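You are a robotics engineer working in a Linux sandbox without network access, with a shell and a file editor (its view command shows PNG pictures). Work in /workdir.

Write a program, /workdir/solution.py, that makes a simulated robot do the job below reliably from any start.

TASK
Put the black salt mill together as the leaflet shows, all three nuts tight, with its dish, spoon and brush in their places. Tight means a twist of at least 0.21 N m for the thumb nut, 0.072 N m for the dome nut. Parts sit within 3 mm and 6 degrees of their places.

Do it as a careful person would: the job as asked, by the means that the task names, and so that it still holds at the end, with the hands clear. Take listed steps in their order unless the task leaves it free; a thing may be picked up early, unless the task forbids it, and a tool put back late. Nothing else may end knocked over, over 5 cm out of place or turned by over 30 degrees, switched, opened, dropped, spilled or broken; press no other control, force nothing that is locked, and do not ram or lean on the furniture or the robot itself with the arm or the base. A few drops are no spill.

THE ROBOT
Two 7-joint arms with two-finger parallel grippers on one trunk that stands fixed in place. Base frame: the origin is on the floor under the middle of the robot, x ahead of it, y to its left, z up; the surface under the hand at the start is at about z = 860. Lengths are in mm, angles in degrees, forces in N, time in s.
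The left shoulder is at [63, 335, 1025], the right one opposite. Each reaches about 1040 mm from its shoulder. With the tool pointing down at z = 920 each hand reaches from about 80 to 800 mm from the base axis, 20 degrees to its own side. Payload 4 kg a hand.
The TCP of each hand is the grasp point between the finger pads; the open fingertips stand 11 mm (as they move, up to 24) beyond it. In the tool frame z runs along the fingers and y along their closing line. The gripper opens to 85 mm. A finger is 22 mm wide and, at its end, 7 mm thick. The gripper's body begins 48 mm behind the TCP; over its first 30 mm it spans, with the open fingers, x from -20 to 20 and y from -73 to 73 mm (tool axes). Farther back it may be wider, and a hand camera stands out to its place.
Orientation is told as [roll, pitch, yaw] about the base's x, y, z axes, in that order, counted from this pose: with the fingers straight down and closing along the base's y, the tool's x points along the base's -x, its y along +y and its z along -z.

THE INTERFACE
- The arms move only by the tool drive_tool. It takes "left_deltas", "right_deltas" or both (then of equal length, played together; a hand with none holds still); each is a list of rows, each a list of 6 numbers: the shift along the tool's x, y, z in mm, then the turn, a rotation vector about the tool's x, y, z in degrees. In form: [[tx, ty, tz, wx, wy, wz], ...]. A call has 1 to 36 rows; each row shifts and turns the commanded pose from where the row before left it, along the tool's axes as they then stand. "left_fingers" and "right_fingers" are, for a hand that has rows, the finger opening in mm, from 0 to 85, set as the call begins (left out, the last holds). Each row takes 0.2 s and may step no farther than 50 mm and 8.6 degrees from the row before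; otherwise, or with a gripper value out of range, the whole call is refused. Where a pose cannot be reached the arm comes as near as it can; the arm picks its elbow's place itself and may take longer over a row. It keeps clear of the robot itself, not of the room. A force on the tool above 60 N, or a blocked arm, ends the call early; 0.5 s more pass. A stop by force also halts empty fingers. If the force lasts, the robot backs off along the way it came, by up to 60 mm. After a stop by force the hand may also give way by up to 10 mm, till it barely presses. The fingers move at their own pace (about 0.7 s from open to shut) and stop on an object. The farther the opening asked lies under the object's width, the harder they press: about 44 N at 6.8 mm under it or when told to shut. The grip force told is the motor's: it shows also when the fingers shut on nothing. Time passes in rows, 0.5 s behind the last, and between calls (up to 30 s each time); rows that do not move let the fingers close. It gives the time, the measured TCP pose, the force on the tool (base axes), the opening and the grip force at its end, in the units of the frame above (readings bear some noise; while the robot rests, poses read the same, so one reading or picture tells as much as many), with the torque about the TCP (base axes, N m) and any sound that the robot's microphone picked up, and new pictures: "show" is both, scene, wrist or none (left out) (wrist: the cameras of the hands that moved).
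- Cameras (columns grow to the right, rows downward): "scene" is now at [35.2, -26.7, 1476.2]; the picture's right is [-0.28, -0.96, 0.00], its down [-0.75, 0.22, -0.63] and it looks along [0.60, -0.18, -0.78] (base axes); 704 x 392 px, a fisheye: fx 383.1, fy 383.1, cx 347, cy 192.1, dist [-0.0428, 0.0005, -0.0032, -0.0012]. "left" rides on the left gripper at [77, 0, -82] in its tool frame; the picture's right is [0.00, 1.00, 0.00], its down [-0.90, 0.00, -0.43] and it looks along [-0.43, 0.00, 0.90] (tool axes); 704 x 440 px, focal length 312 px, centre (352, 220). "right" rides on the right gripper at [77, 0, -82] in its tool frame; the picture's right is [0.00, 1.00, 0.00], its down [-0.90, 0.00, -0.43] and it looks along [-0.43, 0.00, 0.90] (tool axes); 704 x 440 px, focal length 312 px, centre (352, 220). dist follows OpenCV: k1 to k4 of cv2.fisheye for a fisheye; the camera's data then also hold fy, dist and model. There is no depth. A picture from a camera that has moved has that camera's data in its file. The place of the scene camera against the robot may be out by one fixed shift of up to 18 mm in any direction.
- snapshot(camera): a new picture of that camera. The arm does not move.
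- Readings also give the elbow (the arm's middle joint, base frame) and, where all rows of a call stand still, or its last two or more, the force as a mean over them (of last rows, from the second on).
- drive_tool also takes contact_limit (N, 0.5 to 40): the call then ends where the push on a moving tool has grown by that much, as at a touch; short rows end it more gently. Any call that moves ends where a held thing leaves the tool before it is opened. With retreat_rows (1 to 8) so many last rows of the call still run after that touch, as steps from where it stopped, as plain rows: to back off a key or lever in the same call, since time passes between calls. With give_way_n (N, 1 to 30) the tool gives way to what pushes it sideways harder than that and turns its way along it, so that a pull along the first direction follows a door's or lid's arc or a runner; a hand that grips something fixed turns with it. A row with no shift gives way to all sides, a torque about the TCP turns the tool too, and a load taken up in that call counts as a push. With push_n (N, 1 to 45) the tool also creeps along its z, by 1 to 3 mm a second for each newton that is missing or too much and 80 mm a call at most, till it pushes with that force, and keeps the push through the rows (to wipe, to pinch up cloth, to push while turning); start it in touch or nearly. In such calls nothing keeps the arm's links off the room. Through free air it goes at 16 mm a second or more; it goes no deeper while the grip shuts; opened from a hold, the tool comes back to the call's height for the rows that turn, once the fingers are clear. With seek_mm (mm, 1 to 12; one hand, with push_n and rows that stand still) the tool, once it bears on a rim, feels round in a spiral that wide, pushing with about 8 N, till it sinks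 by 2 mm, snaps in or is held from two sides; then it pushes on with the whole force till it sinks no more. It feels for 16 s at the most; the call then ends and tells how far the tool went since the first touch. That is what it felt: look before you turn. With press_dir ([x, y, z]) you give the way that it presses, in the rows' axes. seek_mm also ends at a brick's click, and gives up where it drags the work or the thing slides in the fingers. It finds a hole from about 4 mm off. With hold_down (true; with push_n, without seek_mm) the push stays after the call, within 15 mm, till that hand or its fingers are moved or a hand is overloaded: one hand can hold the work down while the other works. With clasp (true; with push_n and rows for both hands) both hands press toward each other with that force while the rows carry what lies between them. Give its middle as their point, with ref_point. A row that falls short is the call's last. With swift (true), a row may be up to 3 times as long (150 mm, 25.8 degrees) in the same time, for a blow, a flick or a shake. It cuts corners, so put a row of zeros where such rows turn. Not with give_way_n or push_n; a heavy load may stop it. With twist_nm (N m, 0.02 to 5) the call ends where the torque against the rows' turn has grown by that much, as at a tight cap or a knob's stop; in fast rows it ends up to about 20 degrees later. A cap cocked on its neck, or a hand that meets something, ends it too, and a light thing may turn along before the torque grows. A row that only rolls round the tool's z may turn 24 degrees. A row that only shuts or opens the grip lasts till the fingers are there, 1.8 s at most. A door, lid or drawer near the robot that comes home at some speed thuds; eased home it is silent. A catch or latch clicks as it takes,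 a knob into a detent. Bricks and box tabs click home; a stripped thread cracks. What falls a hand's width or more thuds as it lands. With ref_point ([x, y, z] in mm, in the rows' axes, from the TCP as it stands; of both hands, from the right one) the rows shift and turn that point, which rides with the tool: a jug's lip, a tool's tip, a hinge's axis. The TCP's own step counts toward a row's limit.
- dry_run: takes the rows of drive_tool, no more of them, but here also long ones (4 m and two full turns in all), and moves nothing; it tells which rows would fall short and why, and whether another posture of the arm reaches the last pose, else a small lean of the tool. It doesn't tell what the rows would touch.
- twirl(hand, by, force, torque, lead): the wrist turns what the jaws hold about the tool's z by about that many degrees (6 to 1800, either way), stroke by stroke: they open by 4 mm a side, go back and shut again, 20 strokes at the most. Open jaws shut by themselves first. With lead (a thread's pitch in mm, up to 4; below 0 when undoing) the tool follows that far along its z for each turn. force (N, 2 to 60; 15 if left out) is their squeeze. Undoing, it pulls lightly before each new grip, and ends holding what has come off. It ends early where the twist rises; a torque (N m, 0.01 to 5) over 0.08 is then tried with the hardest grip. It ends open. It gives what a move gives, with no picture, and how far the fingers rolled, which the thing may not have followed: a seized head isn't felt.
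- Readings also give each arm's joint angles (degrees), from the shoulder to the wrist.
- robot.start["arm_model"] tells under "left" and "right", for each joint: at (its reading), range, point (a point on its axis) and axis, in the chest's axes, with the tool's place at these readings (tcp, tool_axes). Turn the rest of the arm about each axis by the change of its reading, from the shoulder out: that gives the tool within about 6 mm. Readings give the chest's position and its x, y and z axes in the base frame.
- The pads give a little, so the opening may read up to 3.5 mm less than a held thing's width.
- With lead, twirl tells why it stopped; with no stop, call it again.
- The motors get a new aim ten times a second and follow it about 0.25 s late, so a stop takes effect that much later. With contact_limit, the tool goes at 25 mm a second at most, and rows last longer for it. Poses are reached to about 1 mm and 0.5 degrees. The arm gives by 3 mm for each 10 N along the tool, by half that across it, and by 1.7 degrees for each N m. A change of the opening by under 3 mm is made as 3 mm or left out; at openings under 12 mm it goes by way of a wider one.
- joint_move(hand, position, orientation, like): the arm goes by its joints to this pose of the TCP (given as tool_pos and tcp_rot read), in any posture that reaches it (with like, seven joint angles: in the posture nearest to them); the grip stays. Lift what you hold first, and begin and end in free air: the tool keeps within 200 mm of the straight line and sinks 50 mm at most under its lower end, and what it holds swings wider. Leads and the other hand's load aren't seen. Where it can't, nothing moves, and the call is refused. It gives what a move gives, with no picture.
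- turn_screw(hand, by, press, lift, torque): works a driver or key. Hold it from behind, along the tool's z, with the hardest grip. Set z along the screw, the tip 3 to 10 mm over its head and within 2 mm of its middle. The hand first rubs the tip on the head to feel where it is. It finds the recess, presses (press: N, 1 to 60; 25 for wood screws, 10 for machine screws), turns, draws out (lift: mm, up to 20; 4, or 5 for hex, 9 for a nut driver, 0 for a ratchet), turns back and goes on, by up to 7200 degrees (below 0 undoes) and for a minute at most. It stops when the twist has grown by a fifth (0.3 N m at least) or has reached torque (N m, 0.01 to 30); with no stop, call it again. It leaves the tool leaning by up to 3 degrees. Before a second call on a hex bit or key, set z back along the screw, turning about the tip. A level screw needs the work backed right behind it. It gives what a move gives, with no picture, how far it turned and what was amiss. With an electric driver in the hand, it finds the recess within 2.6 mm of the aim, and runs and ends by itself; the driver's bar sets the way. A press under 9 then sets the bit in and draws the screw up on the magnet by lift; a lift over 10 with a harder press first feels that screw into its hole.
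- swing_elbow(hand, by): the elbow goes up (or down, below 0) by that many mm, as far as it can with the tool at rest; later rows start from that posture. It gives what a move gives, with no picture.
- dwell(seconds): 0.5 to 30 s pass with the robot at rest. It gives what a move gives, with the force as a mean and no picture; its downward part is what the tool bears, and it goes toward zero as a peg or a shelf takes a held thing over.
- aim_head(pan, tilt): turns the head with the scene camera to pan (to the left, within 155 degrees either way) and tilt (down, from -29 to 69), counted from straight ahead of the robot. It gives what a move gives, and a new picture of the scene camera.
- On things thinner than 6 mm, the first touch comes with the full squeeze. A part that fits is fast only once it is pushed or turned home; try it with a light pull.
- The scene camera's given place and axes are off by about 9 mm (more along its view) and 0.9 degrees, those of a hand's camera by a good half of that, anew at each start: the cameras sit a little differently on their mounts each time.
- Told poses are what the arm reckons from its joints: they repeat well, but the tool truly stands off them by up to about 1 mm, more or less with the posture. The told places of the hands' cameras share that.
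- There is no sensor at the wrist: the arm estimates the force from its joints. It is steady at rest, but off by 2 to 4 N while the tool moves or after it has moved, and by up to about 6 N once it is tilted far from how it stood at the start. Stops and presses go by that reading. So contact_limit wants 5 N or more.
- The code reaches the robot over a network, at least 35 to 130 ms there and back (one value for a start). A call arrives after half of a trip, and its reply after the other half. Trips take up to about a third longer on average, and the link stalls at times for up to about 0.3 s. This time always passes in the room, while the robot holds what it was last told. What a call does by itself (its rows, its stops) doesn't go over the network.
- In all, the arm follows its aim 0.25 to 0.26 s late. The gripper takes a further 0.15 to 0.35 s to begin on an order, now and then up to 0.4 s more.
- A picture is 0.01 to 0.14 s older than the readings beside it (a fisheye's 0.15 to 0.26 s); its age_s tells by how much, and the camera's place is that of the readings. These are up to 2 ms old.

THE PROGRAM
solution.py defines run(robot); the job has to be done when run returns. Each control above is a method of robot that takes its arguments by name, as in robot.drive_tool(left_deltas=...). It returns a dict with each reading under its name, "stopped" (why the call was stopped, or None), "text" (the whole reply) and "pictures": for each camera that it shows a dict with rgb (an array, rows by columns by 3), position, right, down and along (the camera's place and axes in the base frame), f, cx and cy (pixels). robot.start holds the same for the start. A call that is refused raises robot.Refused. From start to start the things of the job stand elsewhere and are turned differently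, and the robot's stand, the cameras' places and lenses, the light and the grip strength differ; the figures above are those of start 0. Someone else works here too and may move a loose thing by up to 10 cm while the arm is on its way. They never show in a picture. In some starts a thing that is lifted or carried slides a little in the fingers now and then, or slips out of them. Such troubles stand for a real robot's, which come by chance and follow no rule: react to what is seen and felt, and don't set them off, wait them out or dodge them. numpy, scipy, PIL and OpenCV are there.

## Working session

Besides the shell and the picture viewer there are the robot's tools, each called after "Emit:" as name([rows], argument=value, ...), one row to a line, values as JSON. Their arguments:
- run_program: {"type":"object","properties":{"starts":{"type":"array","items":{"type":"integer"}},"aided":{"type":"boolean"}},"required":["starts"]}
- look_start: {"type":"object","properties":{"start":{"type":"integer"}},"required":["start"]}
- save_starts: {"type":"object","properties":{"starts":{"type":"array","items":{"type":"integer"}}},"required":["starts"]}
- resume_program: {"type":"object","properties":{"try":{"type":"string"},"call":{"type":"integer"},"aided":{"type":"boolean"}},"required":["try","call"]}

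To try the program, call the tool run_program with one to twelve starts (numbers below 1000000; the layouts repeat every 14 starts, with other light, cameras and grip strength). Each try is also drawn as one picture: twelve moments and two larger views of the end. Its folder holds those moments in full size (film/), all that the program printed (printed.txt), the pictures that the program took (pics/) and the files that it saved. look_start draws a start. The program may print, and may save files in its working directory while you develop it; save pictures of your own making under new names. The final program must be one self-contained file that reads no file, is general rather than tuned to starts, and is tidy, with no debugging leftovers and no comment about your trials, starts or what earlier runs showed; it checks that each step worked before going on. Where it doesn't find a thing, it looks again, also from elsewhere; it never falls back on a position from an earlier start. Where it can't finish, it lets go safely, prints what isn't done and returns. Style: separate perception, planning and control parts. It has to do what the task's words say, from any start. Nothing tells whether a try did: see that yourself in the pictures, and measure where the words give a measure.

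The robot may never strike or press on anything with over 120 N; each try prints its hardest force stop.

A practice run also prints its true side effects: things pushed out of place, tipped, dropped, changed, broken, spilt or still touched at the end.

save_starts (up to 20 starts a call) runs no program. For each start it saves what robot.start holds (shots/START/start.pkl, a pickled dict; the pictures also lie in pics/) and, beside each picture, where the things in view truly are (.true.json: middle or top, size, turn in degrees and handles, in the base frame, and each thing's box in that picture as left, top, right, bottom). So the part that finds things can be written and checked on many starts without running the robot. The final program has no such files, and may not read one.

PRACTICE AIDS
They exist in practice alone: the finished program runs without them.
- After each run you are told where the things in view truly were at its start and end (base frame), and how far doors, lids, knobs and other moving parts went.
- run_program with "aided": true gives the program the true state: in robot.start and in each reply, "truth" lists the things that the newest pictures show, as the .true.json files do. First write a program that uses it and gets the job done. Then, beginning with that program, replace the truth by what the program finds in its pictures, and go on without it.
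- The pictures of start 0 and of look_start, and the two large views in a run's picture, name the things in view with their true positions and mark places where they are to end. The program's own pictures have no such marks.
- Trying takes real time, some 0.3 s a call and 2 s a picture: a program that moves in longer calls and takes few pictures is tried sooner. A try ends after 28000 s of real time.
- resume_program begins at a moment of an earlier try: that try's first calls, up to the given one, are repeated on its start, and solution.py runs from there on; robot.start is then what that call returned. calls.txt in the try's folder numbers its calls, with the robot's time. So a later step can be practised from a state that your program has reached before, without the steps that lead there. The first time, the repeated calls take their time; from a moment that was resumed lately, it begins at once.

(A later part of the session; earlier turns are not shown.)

```bash
cd /workdir && cat src/38_detect.py src/39_bench.py
```

```text
# =============================================================================
# Perception: finding the parts, however they lie
# =============================================================================

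# Parts that are told apart together; the plainer ones come first.
LOOKALIKES = (("bridge",), ("cover",), ("dish", "hopper"), ("pillar", "grip"), ("burr ring",), ("crank",),
              ("spoon", "brush"), ("shaft",), ("thumb nut", "dome nut", "spacer"))

# What a fit has to score to count as that part.
LEAST_SCORE = {"bridge": 0.6, "cover": 0.5, "dish": 0.48, "hopper": 0.34, "pillar": 0.52, "grip": 0.5,
               "burr ring": 0.44, "crank": 0.5, "spoon": 0.5, "brush": 0.48, "shaft": 0.38,
               "thumb nut": 0.38, "dome nut": 0.45, "spacer": 0.45}


class Stencil:
    """Probe points of a shape as an eye sees it: on its edges, on its face and just around it."""

    COUNTS = (40, 16, 16)

    def __init__(self, shape, eye):
        edges, rim = shape.outline(eye)
        sight = unit(eye - shape.middle)
        edges = choose(edges, norm(np.cross(edges[:, 3:6], sight)) * np.where(rim, 1, 0.5), self.COUNTS[0])
        face = shape.face(eye)
        face = choose(face, face[:, 3:6] @ sight, self.COUNTS[1])
        self.points = np.vstack([edges[:, :3], face[:, :3], self._halo(shape, eye)])
        self.tangents, self.materials = edges[:, 3:6], face[:, 6].astype(int)

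    def _halo(self, shape, eye):
        camera = Pose(eye, swing(Z, shape.middle - eye))
        seen, distance = camera.local(shape.cloud), norm(shape.middle - eye)
        hull = cv2.convexHull(np.float32(distance * seen[:, :2] / seen[:, 2:]))[:, 0]
        sides = np.roll(hull, -1, 0) - hull
        ring = np.vstack([corner + spread(norm(side), 1)[:, None] * side + 5 * unit(side[::-1] * [1, -1])
                          for corner, side in zip(hull, sides)])
        return camera(choose(np.c_[ring, np.full(len(ring), distance)], np.ones(len(ring)), self.COUNTS[2]))


def choose(rows, weights, count):
    """A fixed number of the rows, spread evenly by their weights."""
    return rows[np.searchsorted(np.cumsum(weights) / weights.sum(), spread(count, 1))]


@lru_cache(maxsize=None)
def stencil(kind, polar, azimuth):
    shape = SHAPES[kind]
    return Stencil(shape, shape.middle + 280 * (sin(polar) * level(azimuth) + cos(polar) * Z))


def stencils(kind, eyes):
    """The probe points, edge tangents and materials for each eye (all in the shape's frame)."""
    shape = SHAPES[kind]
    sights = eyes - shape.middle
    polars, azimuths = 10 * np.rint(angle_between(sights, Z) / 10), heading(sights.T)
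    if shape.period > 90:
        azimuths, spins = 30 * np.rint(azimuths / 30), np.eye(3)
    else:
        azimuths, spins = 0 * azimuths, Rotation.from_rotvec(-azimuths[:, None] * Z, degrees=True).as_matrix()
    chosen = [stencil(kind, *key) for key in zip(polars.tolist(), azimuths.tolist())]
    return (np.array([s.points for s in chosen]) @ spins, np.array([s.tangents for s in chosen]) @ spins,
            np.array([s.materials for s in chosen]))


@lru_cache(maxsize=None)
def postures(kind):
    """Rotations in which a part may stand, lie or lean, and how high its middle is then."""
    shape = SHAPES[kind]
    if kind == "bridge":
        angles = grid(np.arange(0, 180, 4), (-12, -6, 0, 6, 12), (-20, 0, 20))
    elif kind == "crank":
        angles = grid(np.arange(0, 360, 9), (-16, 0, 16), (-90, -60, -22, 0, 22, 60, 90, 180))
    else:
        step = min(22.5, 400 / shape.radius)
        tilts = np.linspace(0, 180, 2 * round(90 / step) + 1)
        tilts = tilts[(tilts <= 90) | (not shape.reversible)]
        tilts = tilts[(tilts == 0) | (np.abs(tilts - 90) < 30) | (not shape.sunk)]
        angles = [(360 * k, tilt, 0) for tilt in tilts for k in spread(360 * sin(tilt), step)]
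    rotations = Rotation.from_euler("ZYX", angles, degrees=True).as_matrix()
    if kind == "spoon":
        rotations = np.vstack([rotations[:None if spin % 180 == 90 else 1] @ turn(spin * Z)
                               for spin in range(0, 360, 30)])
    heights = -(rotations[:, 2] @ (shape.cloud - shape.middle).T).min(1)
    in_hole = (rotations[:, 2, 2] > 0.999) & (shape.sunk > 0)
    return np.vstack([rotations, rotations[in_hole]]), np.r_[heights, heights[in_hole] - shape.sunk]


def match(kind, rotations, middles, shifts, view):
    """How well a view agrees with each placing of a part after each shift."""
    shape, (on_edge, on_face, around) = SHAPES[kind], Stencil.COUNTS
    points, tangents, materials = stencils(kind, shape.middle + ((view.pose.p - middles)[:, None] @ rotations)[:, 0])
    points = middles[:, None] + (points - shape.middle) @ rotations.transpose(0, 2, 1)
    pixels = view.project(points)
    along = view.project(points[:, :on_edge] + tangents @ rotations.transpose(0, 2, 1)) - pixels[:, :on_edge]
    directions = np.rint((heading(along.T).T + 90) * DIRECTIONS / 180).astype(int) % DIRECTIONS
    layers = np.c_[len(PALETTE) + directions, materials, np.full((len(points), around), shape.material)]
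    weights = np.repeat([1 / on_edge, 0.5 / on_face, -0.4 / around], Stencil.COUNTS) * view.frames(pixels)
    moves = view.project(middles[0] + shifts) - view.project(middles[0])
    strides = [1, view.size[0]]
    cells = np.int32(layers * view.size.prod() + np.rint(pixels) @ strides)[..., None] + np.int32(np.rint(moves) @ strides)
    return (np.float32(weights / 100)[:, None] @ np.float32(view.cues.take(cells, mode="clip")))[:, 0]


def guesses_at(kind, seed, views, ground, count):
    """The best few distinct placings of a part near a seed, by their rough agreement with the views."""
    shape, (rotations, heights) = SHAPES[kind], postures(kind)
    levels = ground.levels_near(seed, shape.radius + 6)
    rotations = np.tile(rotations, (len(levels), 1, 1))
    middles = grid(seed[:1], seed[1:2], (levels[:, None] + heights).ravel())
    shifts = grid(*[np.arange(-15, 16, 3)] * 2, [0])
    scores, kept = 0, np.arange(len(middles))
    for number, view in enumerate(views):
        scores = scores + match(kind, rotations[kept], middles[kept], shifts, view) / len(views)
        if number:
            best = np.argsort(-scores.max(1))[:max(60, len(kept) // 3)]
            scores, kept = scores[best], kept[best]
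    return distinct([Body(kind, Pose(middles[k] + shifts[row.argmax()], rotations[k]) @ Pose(-shape.middle), row.max())
                     for row, k in zip(scores, kept)], count)


def distinct(bodies, count, angle=35):
    """The best few of the bodies that differ in place or turn."""
    kept = []
    for body in sorted(bodies, key=by_score, reverse=True):
        if len(kept) < count and not any(norm(body.middle - other.middle) < 6
                                         and turn_between(body.kind, body.pose, other.pose) < angle for other in kept):
            kept.append(body)
    return kept


def turn_between(kind, pose, other):
    """By how much two poses of a part differ in turn, as far as it shows."""
    shape = SHAPES[kind]
    tilt = abs(wrap(angle_between(pose.z, other.z), 180 if shape.reversible else 360))
    return max(tilt, abs(wrap(angle_between(pose.x, other.x), shape.period)) if shape.period else 0)


def likeness(body, views, others):
    """How much the body's face has its materials' colours, and its surroundings have not."""
    inside, outside, (on_edge, on_face, _) = [0], [0], Stencil.COUNTS
    for view in views:
        points, _, materials = stencils(body.kind, body.pose.local(view.pose.p)[None])
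        points = body.pose(points[0, on_edge:])
        seen = in_sight(view, points, others) & view.shows(points)
        layers = np.r_[materials[0], np.full(len(points) - on_face, body.shape.material)]
        columns, rows = np.rint(view.project(points[seen])).astype(int).T
        values = list(view.cues[layers[seen], rows, columns] / 100)
        inside += values[:seen[:on_face].sum()]
        outside += values[seen[:on_face].sum():]
    return np.mean(inside) - np.mean(outside)


def stood_up(body, ground):
    """The body set level on the surface under it, or None if it is not nearly so."""
    shape, pose = body.shape, body.pose
    if shape.reversible and body.tilt > 90:
        pose = pose.turned(turn(180 * pose.x), body.middle)
    pose_before, pose = pose, pose.turned(swing(pose.z, Z * np.sign(pose.z[2])), body.middle)
    levels = ground.levels_near(body.middle, shape.radius)
    drops = np.r_[levels, levels[levels > ground.table] - shape.sunk] - pose(shape.cloud)[:, 2].min()
    stood = Body(body.kind, pose.shifted(min(drops, key=abs) * Z))
    rests = -shape.sunk - 3 < ground.clearance(stood.cloud).min() < 1
    return stood if rests and norm(stood.cloud - pose_before(shape.cloud)).max() < 4.5 else None


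def settle(guess, views, ground, others):
    """A guess fitted to the views, and scored by its edges, its colours and how well it rests."""
    body = refit(guess, views, FREE, others)
    stood = stood_up(body, ground)
    if stood:
        stood = refit(stood, views, STANDING, others, blurs=(1.5, 0.8))
        body = stood if stood.score > 0.8 * body.score else body
    hover = abs(ground.clearance(body.cloud).min()) if body is not stood else 0
    body.score += 0.3 * likeness(body, views, others) - np.clip(0.05 * (hover - 1.5), 0, 0.15)
    return body


class Scan:
    """A set of views, and what they show of each cell of the table."""

    def __init__(self, views, ground):
        self.views, self.ground, self._cues = views, ground, {}

    def chart(self, layer_of, lift):
        points = Chart.points(ndimage.uniform_filter(self.ground.height, 5) + lift)
        shown = np.array([view.shows(points) & (norm(points - view.pose.p) < 500) for view in self.views])
        return majority([sample(np.float32(layer_of(view)), view.project(points)) for view in self.views], shown)

    def table_top(self):
        """The cells that the table covers."""
        wooden = self.chart(lambda view: view.cues[[TABLE, PALE, BRASS]].sum(0), 0) > 50
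        patches = ndimage.label(ndimage.binary_opening(wooden, iterations=2))[0]
        largest = np.uint8(patches == np.bincount(patches[patches > 0]).argmax())
        return cv2.fillConvexPoly(largest, cv2.convexHull(cv2.findNonZero(largest)), 1) > 0

    def cue(self, material):
        """Where there seems to be a thing of this material."""
        if material not in self._cues:
            layer = self.chart(lambda view: view.cues[material] / 100 * (0.1 + view.busy / 255), 9)
            self._cues[material] = cv2.GaussianBlur(layer, (0, 0), 1.2)
        return self._cues[material]

    def seeds(self, kind, region, count):
        cue, points = self.cue(SHAPES[kind].material) * region, Chart.points(self.ground.height + 10)
        for _ in range(count):
            if cue.max() < 0.05:
                return
            seed = points[np.unravel_index(cue.argmax(), cue.shape)]
            cue[norm(points[..., :2] - seed[:2]) < 20] = 0
            yield seed

    def candidates(self, kind, seeds, known, tries=14):
        """Fitted placings of a part near the seeds, best first."""
        def best_at(places):
            near = [(place, nearest_views(self.views, place, 6)) for place in places]
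            return [guess for place, views in near if len(views) > 1
                    for guess in guesses_at(kind, place, views, self.ground, 4) if not overlaps(guess, known)]

        guesses = distinct(best_at(seeds), tries)
        guesses = distinct(guesses + best_at(guess.middle for guess in distinct(guesses, 3, 360)), tries)
        others = {*self.ground.slabs, *known}
        return distinct([settle(guess, nearest_views(self.views, guess.middle, 7), self.ground, others)
                         for guess in guesses if guess.score > 0.3 * guesses[0].score], tries)

    def find(self, kinds, region, known, seeds, lenience):
        """As many of the listed parts as show in the region, beside the known bodies."""
        found = []
        for group in LOOKALIKES:
            wanted = [kind for kind in kinds if kind in group]
            free, options = region & (Chart.distance_to(clouds(known + found)) > 4), {}
            for kind in set(wanted):
                fits = self.candidates(kind, self.seeds(kind, free, seeds), known + found)
                options[kind] = distinct([body for body in fits if body.score > lenience * LEAST_SCORE[kind]], 5, 360)
            found += best_together([options[kind] for kind in wanted])
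        return found


def best_together(options, taken=()):
    """One body or none from each list, such that none overlap and their scores add up highest."""
    if not options:
        return list(taken)
    ways = [best_together(options[1:], (*taken, body)) for body in options[0] if not overlaps(body, taken)]
    return max([*ways, best_together(options[1:], taken)], key=lambda way: sum(body.score - 0.25 for body in way))


def overlaps(body, others):
    """Whether the body takes up room that one of the others does."""
    def within(a, b):
        if b.kind == "base":
            return norm(np.abs(b.pose.local(a.middle)) - (CUP_X, CUP_Y, PLATE_TOP + 9)) < 12
        gaps = np.abs(b.pose.local(a.cloud) - b.shape.middle) / (b.shape.high - b.shape.middle)
        return np.mean((gaps.max(1) < 1) & ((norm(gaps[:, :2]) < 1) | (b.shape.period > 90))) > 0.2

    return any(within(body, other) or within(other, body) for other in others
               if other.kind != "board" and norm(body.middle - other.middle) < body.shape.radius + other.shape.radius)


# =============================================================================
# Perception: all that is known of the table
# =============================================================================

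# The share of its outline that has to show for the mill to count as seen.
MILL_IN_PLACE = 0.3


class Bench:
    """The table with its boards, the loose parts, and the mill as far as it is built."""

    NOMINAL_HEIGHT = 860.0

    def __init__(self):
        self.table = self.NOMINAL_HEIGHT
        self.top = self.plain = np.ones(Chart.SIZE, bool)
        self.walls = np.zeros((0, 3))
        self.boards, self.loose = [], []
        self.base, self.mounted = None, {}
        self.surveys = 0

    @property
    def mill(self):
        return [self.base, *self.mounted.values()] if self.base else []

    @property
    def ground(self):
        return Ground(self.table, self.boards + self.mill[:1])

    @property
    def missing(self):
        """The kinds of the parts that are neither mounted nor found."""
        needed = Counter(step.kind for step in LEAFLET if step not in self.mounted)
        return list((needed - Counter(body.kind for body in self.loose)).elements())

    def part(self, kind):
        return next(body for body in self.mill if body.kind == kind)

    def beside(self, *bodies):
        return [other for other in self.boards + self.mill + self.loose if other not in bodies]

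    def seat(self, step):
        return self.part(step.guide).pose @ Pose(step.seat)

    def seats(self, step):
        """The seat in each turn that fits; the shaft's square takes the crank four ways."""
        return [self.seat(step) @ Pose(R=turn(angle * Z)) for angle in range(0, 360, 90 if step.kind == "crank" else 360)]

    def survey(self, views):
        """Maps everything anew from views all over the table."""
        self.surveys += 1
        matches = match_features(views)
        calibrate(views, matches)
        points = triangulate(views, matches)
        for leeway in (40, 8, 3):
            self.table = np.median(points[np.abs(points[:, 2] - self.table) < leeway, 2])
        self.walls = find_walls(points, self.table)
        self.boards = find_slabs(views, "board", self.table, (0, 0, 1), 2)
        self._find_base(views)
        scan = Scan(views, self.ground)
        behind = np.maximum.accumulate(Chart.distance_to(self.walls) < 3)
        self.top = scan.table_top() & ~behind & (Chart.points(0)[..., 0] < 880)
        self.plain = (scan.chart(lambda view: view.busy, 0) < 40) & (np.abs(Chart.points(0)[..., 1]) < 600)
        self.loose = []
        for seeds, lenience in ((24, 1.0), (60, 0.75)):
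            region = (Chart.depth(self.top) > 7) & (scan.ground.surface <= len(self.boards))
            self.loose += scan.find(self.missing, region, self.mill + self.loose, seeds, lenience)

    def _find_base(self, views):
        riders = moved(self.mill[1:], self.base.pose.inverse()) if self.base else []
        for base in find_slabs(views, "base", self.table, (-1, 0, 0), 1, riders):
            self.base = self.base or base
            if base.score > self.track_mill(nearest_views(views, self.base.middle, 8)):
                self.move_mill(base.pose @ self.base.pose.inverse())

    def move_mill(self, motion):
        for body in self.mill:
            body.pose = motion @ body.pose

    def track_mill(self, views, others=()):
        """Follows small shifts of the mill. Returns the share of its outline that the views show there."""
        motion, share = fit(self.mill, views, SLIDING, [*others, *self.loose])
        if share > MILL_IN_PLACE:
            self.move_mill(motion)
        return share

    def track_crank(self, views):
        """Finds how far the shaft has turned, with the crank and its grip."""
        rotor = [body for body in self.mill if body.kind in ("crank", "grip")]
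        axis, fits = self.part("shaft").pose.p, []
        others = self.beside(*rotor)
        for angle in range(0, 360, 10):
            spin = Pose().turned(turn(angle * Z), axis)
            motion, share = fit(moved(rotor, spin), views, stiffness((3, 3, 1.5), (2, 2, 5)), others)
            fits.append((share, motion @ spin))
        motion = max(fits, key=lambda pair: pair[0])[1]
        for body in rotor:
            body.pose = motion @ body.pose
        shaft = self.part("shaft")
        shaft.pose = Pose(axis, turn(heading(self.part("crank").pose.x) * Z))

    def seated(self, step, body, views, home=False):
        """Whether the views show a part, last known as this body, in its seat. If so it is part of the mill."""
        seat = self.seat(step).shifted(step.thread.run * Z if step.thread and not home else 0)
        if not is_round(step.kind) or step.kind == "shaft":
            seat = seat @ Pose(R=turn((heading(body.pose.x) - heading(seat.x)) * Z))
        others = self.beside(body)
        free = refit(Body(step.kind, seat), views, stiffness(2, 4), others)
        miss, lean = seat.local(free.middle) - free.shape.middle, angle_between(free.pose.z, seat.z)
        DEV(None, "  seated", free.score, miss, lean)
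        if free.score < 0.2 or norm(miss) > 3 or lean > 7:
            return False
        upright = refit(Body(step.kind, seat), views, SLIDING, others)
        self.mounted[step] = free if step.kind in ("crank", "grip") else upright
        return True

    def recognise(self, body, views):
        """A loose part as close views show it, or None if it is not there."""
        scan, others = Scan(views, self.ground), self.beside(body)
        rivals = next(group for group in LOOKALIKES if body.kind in group)
        fits = {kind: scan.candidates(kind, [body.middle], others, 6) for kind in rivals
                if kind == body.kind or kind in self.missing}
        fits[body.kind].append(settle(body, views, scan.ground, others))
        best = max(itertools.chain(*fits.values()), key=by_score)
        self.loose.remove(body)
        if best.score > LEAST_SCORE[best.kind]:
            self.loose.append(best)
        return best if best in self.loose and best.kind == body.kind else None


@dataclass
class Load:
    """A part between the fingers: its pose in the tool's frame, and that pose as the hand's camera makes it out."""

    kind: str
    width: float
    hold: Pose
    seen: Pose

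    @classmethod
    def taken(cls, body, view, others):
        """The load from a view of the part, gripped but still at its place."""
        prior = stiffness((2, 2, 0.1), (0.2, 0.2, 2)) if body.upright else stiffness((2, 2, 0.7), 2)
        body = refit(body, [view], prior, others)
        seen = refit(body, [view], cls._between_pads(view), others)
        return cls(body.kind, view.opening, view.tool.inverse() @ body.pose, view.tool.inverse() @ seen.pose)

    @staticmethod
    def _between_pads(view):
        return stiffness((5, 0.1, 5), (0.1, 6, 0.1), view.tool.R)

    @property
    def grasp(self):
        return Grasp(self.kind, self.hold.inverse(), self.width)

    def update(self, view, others):
        """Follows a slide in the fingers. Returns whether there was one."""
        fits = [refit(Body(self.kind, view.tool @ self.seen.shifted(shift)), [view], self._between_pads(view), others)
                for shift in (0 * Z, 4 * Z, 8 * Z, 4 * X, -4 * X)]
        best = max(fits, key=lambda body: body.score * (1.15 if body is fits[0] else 1))
        seen, cloud = view.tool.inverse() @ best.pose, SHAPES[self.kind].cloud
        DEV(None, "  slide", [b.score for b in fits], (seen(cloud) - self.seen(cloud)).mean(0), turn_vector(seen.R @ self.seen.R.T)[1], norm(view.project(view.tool(seen(cloud))) - view.project(view.tool(self.seen(cloud)))).mean())
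        if norm(view.project(view.tool(seen(cloud))) - view.project(view.tool(self.seen(cloud)))).mean() < 2:
            return False
        self.hold, self.seen = seen @ self.seen.inverse() @ self.hold, seen
        return True

    def tool_for(self, target, planned):
        """The tool's pose that puts the part at a target, turned as nearly as planned as the part's symmetry allows."""
        tools = target @ symmetries(self.kind) @ self.hold.inverse()
        tool = tools[norm(turn_vector(tools.R @ planned.R.T)).argmin()]
        if is_round(self.kind):
            tool = tool.turned(turn(dot(turn_vector(planned.R @ tool.R.T), target.z) * target.z), target.p)
        return tool
```

```bash
cd /workdir && cat src/40_reach.py src/44_grasp.py
```

```text
# =============================================================================
# Planning: reach, room and routes
# =============================================================================

class Reach:
    """What one arm can reach, reckoned with its elbow up. Its methods take stacks of poses too."""

    def __init__(self, state, hand):
        model = state["arm_model"][hand]
        joints = np.array([*model["point"], model["tcp"]]) + state["chest position"]
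        self.hand = hand
        self.shoulder = np.r_[joints[0, :2], joints[1, 2]]
        self.upper, self.fore, self.tool_length = norm(np.diff(joints[1::2], axis=0))

    def span(self, tool):
        return tool.p - self.tool_length * tool.z - self.shoulder

    def slack(self, tool):
        """How much farther the arm could stretch."""
        return self.upper + self.fore - norm(self.span(tool))

    def wrist(self, tool):
        """How far the wrist is bent down and aside, and how far it is twisted."""
        length, along = norm(self.span(tool))[..., None], unit(self.span(tool))
        up = unit(Z - along * along[..., 2:])
        ahead = np.clip((self.fore ** 2 + length ** 2 - self.upper ** 2) / (2 * self.fore * length), -1, 1)
        drop = np.sqrt(1 - ahead ** 2)
        forearm, top = ahead * along - drop * up, ahead * up + drop * along
        halfway = unit(forearm + tool.z)
        carried = top - 2 * dot(top, halfway)[..., None] * halfway
        return np.degrees([np.arctan2(-dot(tool.z, top), dot(tool.z, forearm)),
                           np.arcsin(np.clip(dot(tool.z, np.cross(top, forearm)), -1, 1)),
                           np.arctan2(dot(carried, tool.y), dot(carried, tool.x))])

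    def twist(self, tool):
        return self.wrist(tool)[2]

    def allows(self, tool, twist_limit=180):
        bend, _, twist = self.wrist(tool)
        span = self.span(tool)
        return ((self.slack(tool) > 7) & (norm(span[..., :2]) > 240) & (span[..., 0] > 130)
                & (bend < 113) & (np.abs(twist) <= twist_limit))

    def strain(self, tool):
        """How awkward a pose is; infinite if it is out of reach."""
        bend, aside, twist = self.wrist(tool)
        excess = np.maximum([(np.abs(twist) - 70) / 30, (50 - self.slack(tool)) / 10, (25 - bend) / 8,
                             (np.abs(aside) - 25) / 15, angle_between(tool.z, -Z) / 15], 0)
        return np.where(self.allows(tool, 150), excess.sum(0), np.inf)

    def yaw_for(self, point, twist):
        return heading(point - self.shoulder) + 180 + twist

    def eased(self, tool, about):
        """The pose, with the fingers leaning outward about a point as far as the reach asks."""
        axis = level(heading(tool.p - self.shoulder) - 90)
        leaned = [tool.turned(turn(lean * axis), about) for lean in range(0, 64, 3)]
        return next((pose for pose in leaned if self.slack(pose) > 20), leaned[-1])

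    def sweep(self, start, goal, via=None, twist=None):
        """Closely spaced poses from start to goal, turning the way that the wrist can go."""
        leans = [swing(-Z, pose.z) for pose in (start, goal)]
        first, last = (heading(-lean.T @ pose.x) for lean, pose in zip(leans, (start, goal)))
        expected = self.twist(goal) - (self.twist(start) if twist is None else twist)
        spin = expected + wrap(last - first - expected)
        leans = turn_vector(leans)
        via = (start.p + goal.p) / 2 if via is None else via
        length = 2 * max(norm(via - start.p), norm(goal.p - via))
        t = np.linspace(0, 1, int(max(length / 12, abs(spin) / 3.5, norm(leans[1] - leans[0]) / 3)) + 2)[:, None]
        turns = (Rotation.from_rotvec(leans[0] + t * (leans[1] - leans[0]), degrees=True)
                 * Rotation.from_rotvec((first + t * spin) * Z, degrees=True))
        return Pose((1 - t) ** 2 * start.p + 2 * t * (1 - t) * via + t ** 2 * goal.p, turns.as_matrix() @ FINGERS_DOWN)


def way_out(tool):
    """The most upward way along which the open fingers leave what is between them."""
    return unit(Z - tool.y * tool.y[2])


class Room:
    """What the hands have to keep clear of: everything on the bench but the bodies left out."""

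    HEADROOM = 16.0

    def __init__(self, bench, *left_out):
        self.bench, self.ground = bench, bench.ground
        bodies = [body for body in bench.beside(*left_out) if body not in bench.boards]
        rims = [board.pose(board.shape.edges[:, :3]) for board in bench.boards]
        self.points = np.vstack([bench.walls, clouds(bodies), *rims])

    @cached_property
    def relief(self):
        heights = self.ground.height.copy()
        np.maximum.at(heights, Chart.cells(self.points), self.points[:, 2])
        return heights

    @cached_property
    def skyline(self):
        """The height to travel over. It allows for a part that stands where none is known."""
        stray = max(SHAPES[kind].high[2] - SHAPES[kind].sunk for kind in ["pillar", *self.bench.missing])
        floor = self.ground.table + SHAPES["board"].high[2] + stray
        return np.maximum(ndimage.maximum_filter(self.relief, 9), floor) + self.HEADROOM

    def near(self, point, reach=400):
        return self.points[norm(self.points - point) < reach]

    def seems_free(self, tools, opening):
        """A quick test whether the hand stays above everything, for each pose of a stack."""
        corners = tools(gripper(opening).corners().reshape(-1, 3))
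        free = (corners[..., 2] > self.ground.height[Chart.cells(corners)] + 0.9).all(-1)
        points = tools[free](gripper(opening).cloud[::3])
        free[free] = (points[..., 2] > self.relief[Chart.cells(points)]).all(-1)
        return free

    def lift_needed(self, tools, outline):
        """How far each pose has to rise for these points of the tool to pass over everything."""
        points = tools(outline)
        return np.maximum((self.skyline[Chart.cells(points)] - points[..., 2]).max(-1), 0)

    def route(self, reach, start, goal, outline, twist=None, low=False):
        """A stack of poses from above the start to above the goal, or None. A low one avoids passing over things."""
        middle, best, least = (start.p + goal.p) / 2, None, np.inf
        vias = [np.r_[(end.p + 200 * level(angle))[:2], middle[2]] for end in (goal, start) for angle in range(0, 360, 45)]
        for via in [middle, *vias]:
            path = reach.sweep(start, goal, via, twist)
            cost = norm(np.diff(path.p, axis=0)).sum() + 500 * low * (~self.bench.top[Chart.cells(path.p)]).any()
            path.p[:, 2] = arched(path.p[:, 2] + self.lift_needed(path, outline))
            cost += 3 * path.p[:, 2].max()
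            if cost < least and reach.allows(path)[1:].all():
                best, least = path, cost
            if best and not low:
                break
        return best

    def viewpoint(self, reach, target, twist):
        """A pose from which the hand's camera looks closely and aslant at the target."""
        axes = facing(reach.yaw_for(target, twist)) @ turn(-12 * Y)
        tool = Pose(target - 60 * axes[:, 2], axes)
        for _ in range(4):
            tool = reach.eased(tool, target)
            tool = tool.shifted(self.lift_needed(tool, gripper(85).cloud) * Z)
        return tool

    def free_spots(self, radius):
        """Level, empty places for a thing of this radius, and the room to spare at each."""
        surface = self.ground.surface
        even = ndimage.maximum_filter(surface, 3) == ndimage.minimum_filter(surface, 3)
        free = even & (surface <= len(self.bench.boards)) & (self.relief < self.ground.height + 2) & self.bench.plain
        spare = np.minimum(Chart.depth(free), Chart.depth(self.bench.top) - 50)[::8, ::8] - radius
        return Chart.points(self.ground.height)[::8, ::8][spare > 8], spare[spare > 8]


def arched(heights):
    """Heights that rise and fall once, not too steeply, and nowhere lie below the given ones."""
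    apart = np.abs(np.subtract.outer(*[np.arange(len(heights))] * 2))
    heights = (heights - 14 * np.maximum(apart - 1, 0)).max(1)
    return np.minimum(np.maximum.accumulate(heights), np.maximum.accumulate(heights[::-1])[::-1])


def survey_poses(side, table, offset):
    """Poses from which one hand's camera sees its half of the table from all sides."""
    rows = ((450, (430, 260, 90), 90, 0), (660, (70, 260, 450), 180, 40),
            (620, (500, 330, 160), 270, 8), (480, (100, 290, 470), 180, 8))
    return [Pose((x - abs(offset), side * (y + offset), table + 225), facing(side * yaw, lean))
            for x, ys, yaw, lean in rows for y in ys]


def parking_pose(side, table):
    return Pose((370, side * 430, table + 270), facing(side * 150))


# =============================================================================
# Planning: grasps and transfers
# =============================================================================

@dataclass(frozen=True)
class Pinch:
    """Where the jaws can take a part: its width there, the line of contact, and the way they close."""

    width: float
    start: tuple
    end: tuple
    closing: tuple = (1, 0, 0)
    cost: float = 0.0


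def waist(width, low, high, turned=0, cost=0.0):
    return Pinch(width, (0, 0, low), (0, 0, high), tuple(level(turned)), cost)


def ends(length, radius):
    return Pinch(length, (0, -radius, length / 2), (0, radius, length / 2), (0, 0, 1), 3)


PINCHES = {
    "dish": [waist(57.4, 20, 34), ends(34.5, 6)],
    "pillar": [waist(22.6, 37, 52), ends(52, 6)],
    "bridge": [Pinch(54, (x, 0, 0), (x, 0, 12), (0, 1, 0), abs(x) / 16) for x in range(-48, 49, 16)],
    "thumb nut": [waist(29.6, 4.3, 14), ends(14, 6)],
    "burr ring": [waist(42, 12, 20), waist(31.4, 0, 12, cost=1), ends(20, 6)],
    "shaft": [waist(9.8, 49, 63)],
    "hopper": [waist(50.4, 32, 46), ends(46, 6)],
    "cover": [waist(53.8, 7.2, 17), waist(42, 0, 7.2, cost=1), ends(17, 6)],
    "spacer": [waist(19.6, 0, 9.8), ends(9.8, 6)],
    "crank": [waist(18, 0, 10, 90), Pinch(72.8, (27.4, -5, 5), (27.4, 5, 5), cost=6),
              Pinch(7.8, (25, 0, 4.9), (35, 0, 4.9), (0, 0, 1), 8)],
    "grip": [waist(23.4, 21.5, 30), ends(33.2, 5)],
    "dome nut": [waist(21.4, 0, 12), ends(19.3, 4)],
    "spoon": [waist(11.6, 41, 55, turned, abs(turned - 90) / 45) for turned in range(0, 180, 30)],
    "brush": [waist(11.4, 28, 42), waist(17.6, 84, 96, cost=7)],
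}

# The tilts at which a part may be laid on its side, where that is not just a right angle.
LYING = {"burr ring": [66, 80, 90], "grip": [80, 90], "shaft": [99], "crank": [90, -90]}
UTENSILS = ("spoon", "brush")
STEEPEST_LEAN = 70


@dataclass(eq=False)
class Grasp:
    """The tool's pose in the frame of the part that it holds."""

    kind: str
    tool: Pose
    width: float
    cost: float = 0.0

    @cached_property
    def part_points(self):
        return self.tool.local(SHAPES[self.kind].cloud)

    @cached_property
    def fits(self):
        return not gripper(self.width).touches(self.part_points, -0.5)

    @cached_property
    def outline(self):
        return np.vstack([gripper(self.width).cloud, self.part_points[::5]])


@lru_cache(maxsize=None)
def grasps(kind):
    """All grasps of a part. Those cost least that have the most of the contact well inside the pads."""
    found = []
    for pinch in PINCHES[kind]:
        line = np.linspace(pinch.start, pinch.end, 15)
        end_on = pinch.closing[2] and is_round(kind)
        for sign, pitch in itertools.product((1, -1) if SHAPES[kind].period == 360 or end_on else (1,),
                                             (0,) if end_on else range(-180, 180, 5)):
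            closing, fingers = sign * np.array(pinch.closing), Y if pinch.closing[2] else -Z
            axes = turn(pitch * closing) @ np.c_[np.cross(closing, fingers), closing, fingers]
            x, _, z = ((line - line.mean(0)) @ axes).T
            for aside, depth in itertools.product((0, -4, 4, -7.5, 7.5), (1, 2.5, 4, 5.5, 7, 9)):
                inset = np.minimum(Gripper.HALF_PAD - np.abs(x + aside), depth - z)
                contact = np.clip(inset / 4, 0, 1).mean() * norm(line[-1] - line[0])
                if contact > 2.4 and not (end_on and depth < 4):
                    tool = Pose(line.mean(0) - axes @ (aside, 0, fingertip(pinch.width) - depth), axes)
                    found.append(Grasp(kind, tool, pinch.width, pinch.cost + 24 / contact + abs(aside) / 3))
    return found


def is_round(kind):
    return SHAPES[kind].period <= 90


@lru_cache(maxsize=None)
def symmetries(kind):
    """The motions that leave a part as it is, as far as the fingers care."""
    shape = SHAPES[kind]
    spins = [Pose(R=turn(angle * Z)) for angle in range(0, 360, 15 if is_round(kind) else shape.period)]
    flips = [spin.turned(turn(180 * X), shape.middle) for spin in spins if shape.reversible]
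    return stack(spins + flips)


def tools_at(poses, grasp):
    """The tool poses that hold a part at any of a stack of poses, with the jaws about level and not from below."""
    tools = poses[:, None] @ (symmetries(grasp.kind) @ grasp.tool)
    usable = (np.abs(tools.y[..., 2]) < 0.55) & (-tools.z[..., 2] > cos(STEEPEST_LEAN + 1))
    return tools[usable], np.nonzero(usable)[0]


def levelled(body):
    """The body's pose; a round one is spun so that its x is level."""
    pose = body.pose
    if not is_round(body.kind) or abs(pose.z[2]) > 0.9999:
        return pose
    x = unit(np.cross(Z, pose.z))
    return Pose(pose.p, np.c_[x, np.cross(pose.z, x), pose.z])


def resting(kind, spot, tilt, yaw):
    """The pose in which a part rests on a spot; if it is tilted, its top points along the yaw."""
    shape = SHAPES[kind]
    pose = Pose(spot, turn((yaw + np.copysign(90, tilt)) * Z) @ turn(tilt * X)) @ Pose(-shape.middle)
    return pose.shifted((spot[2] - pose(shape.cloud)[:, 2].min()) * Z)


@dataclass
class Stance:
    """A pose of the hand around a part, and how wide the fingers may open there."""

    tool: Pose
    opening: float
    cost: float


@dataclass
class Transfer:
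    hand: str
    grasp: Grasp
    pick: Stance
    place: Stance

    @property
    def cost(self):
        return self.grasp.cost + self.pick.cost + self.place.cost

    @property
    def target(self):
        return self.place.tool @ self.grasp.tool.inverse()


class Planner:
    """Finds ways to take one body somewhere. The arm is asked whether it can follow a path."""

    EFFORT = 6000

    def __init__(self, bench, body, reaches, can_follow):
        self.body, self.reaches, self.can_follow = body, reaches, can_follow
        self.room, self.start = Room(bench, body), stack([levelled(body)])
        self.effort = 0

    def stance(self, tool, grasp):
        """The opening with the most room for coming and going at a pose, or None if the hand does not fit."""
        self.effort += 1
        around, way = tool.local(self.room.near(tool.p)), way_out(tool) @ tool.R

        def crampedness(opening, points):
            least, aside = gripper(opening).clearance(points, way)
            return 8 / min(aside, 4) - 2 if least > 0.8 else np.inf

        shut, best = crampedness(grasp.width, around), Stance(tool, 0, np.inf)
        for opening in np.minimum(grasp.width + np.r_[16, 9, 5], 85):
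            if best.cost > shut:
                cost = max(shut, crampedness(opening, np.vstack([around, grasp.part_points])))
                best = Stance(tool, opening, cost) if cost < best.cost else best
        return best if best.opening else None

    def options(self, reach, poses, grasp, costs):
        """The tool poses in reach that hold the part at one of the poses, cheapest first."""
        tools, which = tools_at(poses, grasp)
        costs = costs[which] + reach.strain(tools) + 10 * np.abs(tools.y[:, 2])
        order = np.argsort(costs)[:np.isfinite(costs).sum()]
        return [(costs[k], tools[k]) for k in order[self.room.seems_free(tools[order], grasp.width)][:30]]

    def best_stance(self, options, grasp):
        best = None
        for cost, tool in options:
            if best and best.cost <= cost:
                break
            stance = self.stance(tool, grasp)
            if stance and not (best and best.cost <= stance.cost + cost):
                best = Stance(tool, stance.opening, stance.cost + cost)
        return best

    def transfer(self, targets, costs=None, steepest=STEEPEST_LEAN):
        """The best way to take the body to one of the poses, which all have the same tilt, or None."""
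        targets, costs = stack(targets), np.zeros(len(targets)) if costs is None else np.array(costs) - min(costs)
        queue = []
        for grasp in grasps(self.body.kind):
            leans = angle_between(tools_at(targets[:1], grasp)[0].z, -Z)
            picks = tools_at(self.start, grasp)[0] if (leans < steepest + 1).any() else None
            for reach in self.reaches if picks and len(picks.p) else ():
                queue.append((grasp.cost + leans.min() / 15 + reach.strain(picks).min(), len(queue), reach, grasp))
        found, self.effort = [], 0
        for bound, _, reach, grasp in sorted(queue) + [(np.inf, 0, None, None)]:
            spent = bound == np.inf or self.effort > self.EFFORT
            while found and (spent or found[0].cost <= bound + self.effort / 150):
                if self.is_feasible(found[0]):
                    return found[0]
                found.pop(0)
            if spent:
                return None
            picks = self.options(reach, self.start, grasp, np.zeros(1))
            places = picks and self.options(reach, targets, grasp, costs)
            pick = places and grasp.fits and self.best_stance(picks, grasp)
            place = pick and self.best_stance(places, grasp)
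            if place:
                found = sorted([*found, Transfer(reach.hand, grasp, pick, place)], key=lambda plan: plan.cost)

    def is_feasible(self, plan):
        reach = next(reach for reach in self.reaches if reach.hand == plan.hand)
        path = self.room.route(reach, plan.pick.tool, plan.place.tool, plan.grasp.outline, low=True)
        self.effort += 40
        return bool(path) and self.can_follow(plan.hand, [path[0], plan.pick.tool, *thinned(path, 14), plan.place.tool])

    def to_seat(self, seats):
        """Straight to the mill. A part that can stand has to do so first, to be held truly."""
        if self.body.kind in UTENSILS:
            return self.transfer(seats)
        return self.transfer(seats, steepest=35) if self.body.upright else None

    def tilts_to_try(self):
        kind = self.body.kind
        standing = [] if kind in UTENSILS else [0]
        if self.body.upright and standing or kind == "bridge":
            return standing
        return standing + LYING.get(kind, [90]) + ([180] if self.body.tilt > 110 else [])

    def resting_places(self, tilt):
        """Poses of the body at a tilt on the handiest free spots, and what each costs."""
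        kind, shoulders = self.body.kind, np.array([reach.shoulder for reach in self.reaches])
        spots, spare = self.room.free_spots(min(self.body.shape.radius, 50))
        away = norm((spots[:, None] - shoulders)[..., :2])
        awkward = away.max(1) / 20 if self.body.upright else np.maximum(np.abs(away.min(1) - 560) - 50, 0) / 30
        costs = awkward + 40 / np.minimum(spare, 40) + norm(spots - self.body.middle) / 100
        chosen = []
        for k in np.argsort(costs):
            if len(chosen) < 10 and all(norm(spots[k] - spots[j]) > 45 for j in chosen):
                chosen.append(k)
        yaws = range(-45, 46, 15) if tilt % 180 else range(0, 1 if is_round(kind) else 360, 15)
        return ([resting(kind, spots[k], tilt, heading(shoulders[away[k].argmin()] - spots[k]) + yaw)
                 for k in chosen for yaw in yaws], np.repeat(costs[chosen], len(yaws)))

    def aside(self):
        """To a free spot, and as much nearer to standing upright as one grasp allows."""
        for tilt in self.tilts_to_try():
            targets, costs = self.resting_places(tilt)
            plan = targets and self.transfer(targets, costs)
            if plan:
                return plan
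        return None

    def anywhere(self, grasp):
        """A stance in which the body, held in this grasp, can be put down."""
        for tilt in [0, 90, 180, 70, 50][self.body.kind in UTENSILS:]:
            targets, costs = self.resting_places(tilt)
            stance = targets and self.best_stance(self.options(self.reaches[0], stack(targets), grasp, costs), grasp)
            if stance:
                return stance
        return None


def thinned(path, count):
    """At most so many poses of a stack, with its first and last."""
    return [path[k] for k in np.unique(np.linspace(0, len(path.p) - 1, max(count, 2)).round().astype(int))]
```

```bash
cd /workdir && cat src/46_nuts.py src/60_arm.py
```

```text
# =============================================================================
# Planning: turning the nuts
# =============================================================================

def over_nut(kind, foot, yaw):
    """The upright pose in which the fingers turn a nut that has its foot at a point."""
    pinch = PINCHES[kind][0]
    return Pose(foot + (max(pinch.start[2], 2.5) + fingertip(pinch.width)) * Z, facing(yaw))


def hand_for_nut(reaches, kind, foot):
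    return max(reaches, key=lambda reach: reach.slack(over_nut(kind, foot, 0)))


def base_shift(bench, reaches):
    """A free, short way to draw the base so that every nut can be turned from above; None if there is no need."""
    nuts = [(step.kind, bench.base.pose(step.seat)) for step in LEAFLET if step.kind == "thumb nut"]
    nuts.append(("dome nut", bench.base.pose((0, 0, 159))))

    def slack(shift):
        return min(max(reach.slack(over_nut(kind, foot + shift, 0)) for reach in reaches) for kind, foot in nuts)

    if slack(0) > 25:
        return None
    plate, half = bench.ground.boxes[-1]
    around = plate.local(Room(bench, *bench.mill).near(plate.p))
    gap_now = box_gap(around, half).min()
    best, least = None, np.inf
    for angle in range(110, 251, 10):
        for length in range(4, 130, 2):
            shift = length * level(angle)
            if box_gap(around - shift @ plate.R, half).min() < min(gap_now - 1, 10):
                break
            cost = max(25 - slack(shift), 0) + 100 * (slack(shift) < 10) + 30 * (length > 46) + 0.1 * (length + shift[0])
            cost += 0.05 * abs(length - 46)
            best, least = (shift, cost) if cost < least else (best, least)
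    return best


def crank_stops(bench, reach, turning):
    """Poses, best first, in which shut fingers stand in the crank's way and clear of the hand that turns the nut."""
    crank, hand = bench.part("crank"), gripper(0)
    swept = np.vstack([(turning @ Pose(R=turn(angle * Z)))(gripper(36).corners().reshape(-1, 3))
                       for angle in range(0, 360, 4)])
    room = Room(bench)
    points, stops = np.vstack([room.near(turning.p, 450), swept]), []
    for azimuth, lean, roll in itertools.product(range(0, 360, 10), (90, 80, 70), (0, -45, 45, -90, 90)):
        axes = turn((azimuth + 180) * Z) @ turn(-lean * Y) @ facing(180 + roll)
        tip = crank.pose((0, 0, 9)) + 42 * level(azimuth)
        tool = Pose(tip - fingertip(0) * axes[:, 2], axes)
        tool = tool.shifted((crank.pose.p[2] - 1 - tool(hand.corners()[[0, 5]])[..., 2].min()) * Z)
        cost = max(reach.strain(tool), reach.strain(tool.shifted(-50 * tool.z + 40 * Z)))
        if np.isfinite(cost):
            gap = hand.clearance(tool.local(points), -Z)[0]
            if gap > 3:
                stops.append((cost + 20 / gap + abs(roll) / 45, tool))
    return [tool for _, tool in sorted(stops, key=lambda stop: stop[0])]


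# =============================================================================
# Control
# =============================================================================

STILL = [0.0] * 6


class Mishap(Exception):
    """Something went other than planned."""


class Link:
    """The robot, and what it told last."""

    def __init__(self, robot):
        self.robot = robot
        self.state = dict(robot.start)

    def call(self, name, **arguments):
        try:
            reply = getattr(self.robot, name)(**arguments)
        except self.robot.Refused as refusal:
            raise Mishap(f"{name} was refused: {refusal}") from refusal
        self.state.update(reply)
        return reply


class Arm:
    """One arm with its gripper and camera."""

    RELAXED_JOINTS = (-60, 22, -60, 85, 20, 90, 40)

    def __init__(self, link, hand):
        self.link, self.hand, self.side = link, hand, SIDE[hand]
        self.reach = Reach(link.state, hand)
        self.lens = Lens(self.reading.inverse() @ told_pose(self._picture()))
        self.aim = self.pose
        self.load = None

    def told(self, name):
        return self.link.state[f"{self.hand}_{name}"]

    @property
    def reading(self):
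        axes = Rotation.from_euler("xyz", self.told("tcp_rot"), degrees=True).as_matrix()
        return Pose(self.told("tool_pos"), axes @ FINGERS_DOWN)

    @property
    def pose(self):
        return self.reading.shifted(self.lens.reading_bias)

    @property
    def aim(self):
        """The commanded pose, from which the next rows count."""
        return self._aim.shifted(self.lens.reading_bias)

    @aim.setter
    def aim(self, pose):
        self._aim = pose.shifted(-self.lens.reading_bias)

    @property
    def opening(self):
        return self.told("opening")

    @property
    def twist(self):
        angles = self.told("joint angles")
        reckoned, read = self.reach.twist(self.aim), -self.side * (angles[4] + angles[6])
        return read + wrap(reckoned - read)

    def _picture(self):
        return self.link.call("snapshot", camera=self.hand)["pictures"][self.hand]

    def look(self):
        return View(self._picture(), self.hand, self.reading, self.opening, self.lens)

    def drive(self, rows, fingers=None, **options):
        """Plays the rows, in as many calls as it takes. Returns why it stopped early, or None."""
        if fingers is not None:
            options[f"{self.hand}_fingers"] = float(np.clip(fingers, 0, 85))
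        for first in range(0, len(rows), 36):
            options[f"{self.hand}_deltas"] = rows[first:first + 36]
            stopped = self.link.call("drive_tool", **options)["stopped"]
            if self.load and (self.opening < self.load.width - 4 or "left the tool" in str(stopped)):
                self.aim, kind, self.load = self.pose, self.load.kind, None
                raise Mishap(f"the {kind} slipped out of the fingers")
            if stopped:
                return stopped
        return None

    def rows_to(self, goals, step, spin):
        rows, here = [], self.aim
        for goal in goals:
            shift, rotation = goal.p - here.p, turn_vector(here.R.T @ goal.R)
            count = int(max(norm(shift) / step, norm(rotation) / spin)) + 1
            rows += [(np.r_[shift @ here.R @ turn(rotation * k / count), rotation] / count).tolist()
                     for k in range(count)]
            here = goal
        return rows

    def can_follow(self, goals):
        rows = self.rows_to(goals, 1000, 180)
        try:
            return "every row is in reach" in self.link.call("dry_run", **{f"{self.hand}_deltas": rows})["text"]
        except Mishap:
            return False

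    def move(self, *goals, step=45.0, **options):
        """Goes through the goals in straight lines. Returns why it stopped early, or None."""
        start, goal = self.aim, goals[-1]
        stopped = self.drive(self.rows_to(goals, step, 8.4) + [STILL], **options)
        if "on the row's line" in str(stopped):
            way = unit(goal.p - start.p)
            goal = goal.shifted(dot(self.pose.p - goal.p, way) * way)
        elif stopped:
            goal = self.pose
        off = norm(self.pose.p - goal.p) + norm(turn_vector(self.pose.R @ goal.R.T))
        self.aim = goal if off < (5 if "contact_limit" in options else 2) and "push_n" not in options else self.pose
        return stopped

    def glide(self, *goals, **options):
        """A move through free air."""
        stopped = self.move(*goals, **options)
        if stopped or norm(self.pose.p - goals[-1].p) > 8:
            raise Mishap(f"the {self.hand} hand did not get there: {stopped or 'out of reach'}")

    def feel(self, goal, limit=7.0):
        """Goes slowly until it touches something. Returns whether it did."""
        return bool(self.move(goal, step=max(2.0, norm(goal.p - self.aim.p) / 30), contact_limit=limit))

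    def creep(self, goal):
        """Goes slowly, close to things but without touching them."""
        self.glide(goal, step=5, contact_limit=10)

    def set_fingers(self, opening):
        self.drive([STILL] * 2, fingers=opening)

    def press_down(self, *goals, **options):
        """Moves, or stays, while it presses lightly downward."""
        return self.move(*goals or [self.aim] * 2, push_n=6, press_dir=(-Z @ self.aim.R).tolist(), **options)

    def twirl(self, angle, **options):
        reply = self.link.call("twirl", hand=self.hand, by=float(angle), **options)
        self.aim = self.pose
        return reply

    def relax(self, pose):
        """Goes to a pose in free air by the joints, which leaves the arm in an easy posture."""
        turns = Rotation.from_matrix(pose.R @ FINGERS_DOWN).as_euler("xyz", degrees=True)
        self.link.call("joint_move", hand=self.hand, position=pose.p.tolist(), orientation=turns.tolist(),
                       like=list(self.RELAXED_JOINTS))
        self.aim = self.pose
```

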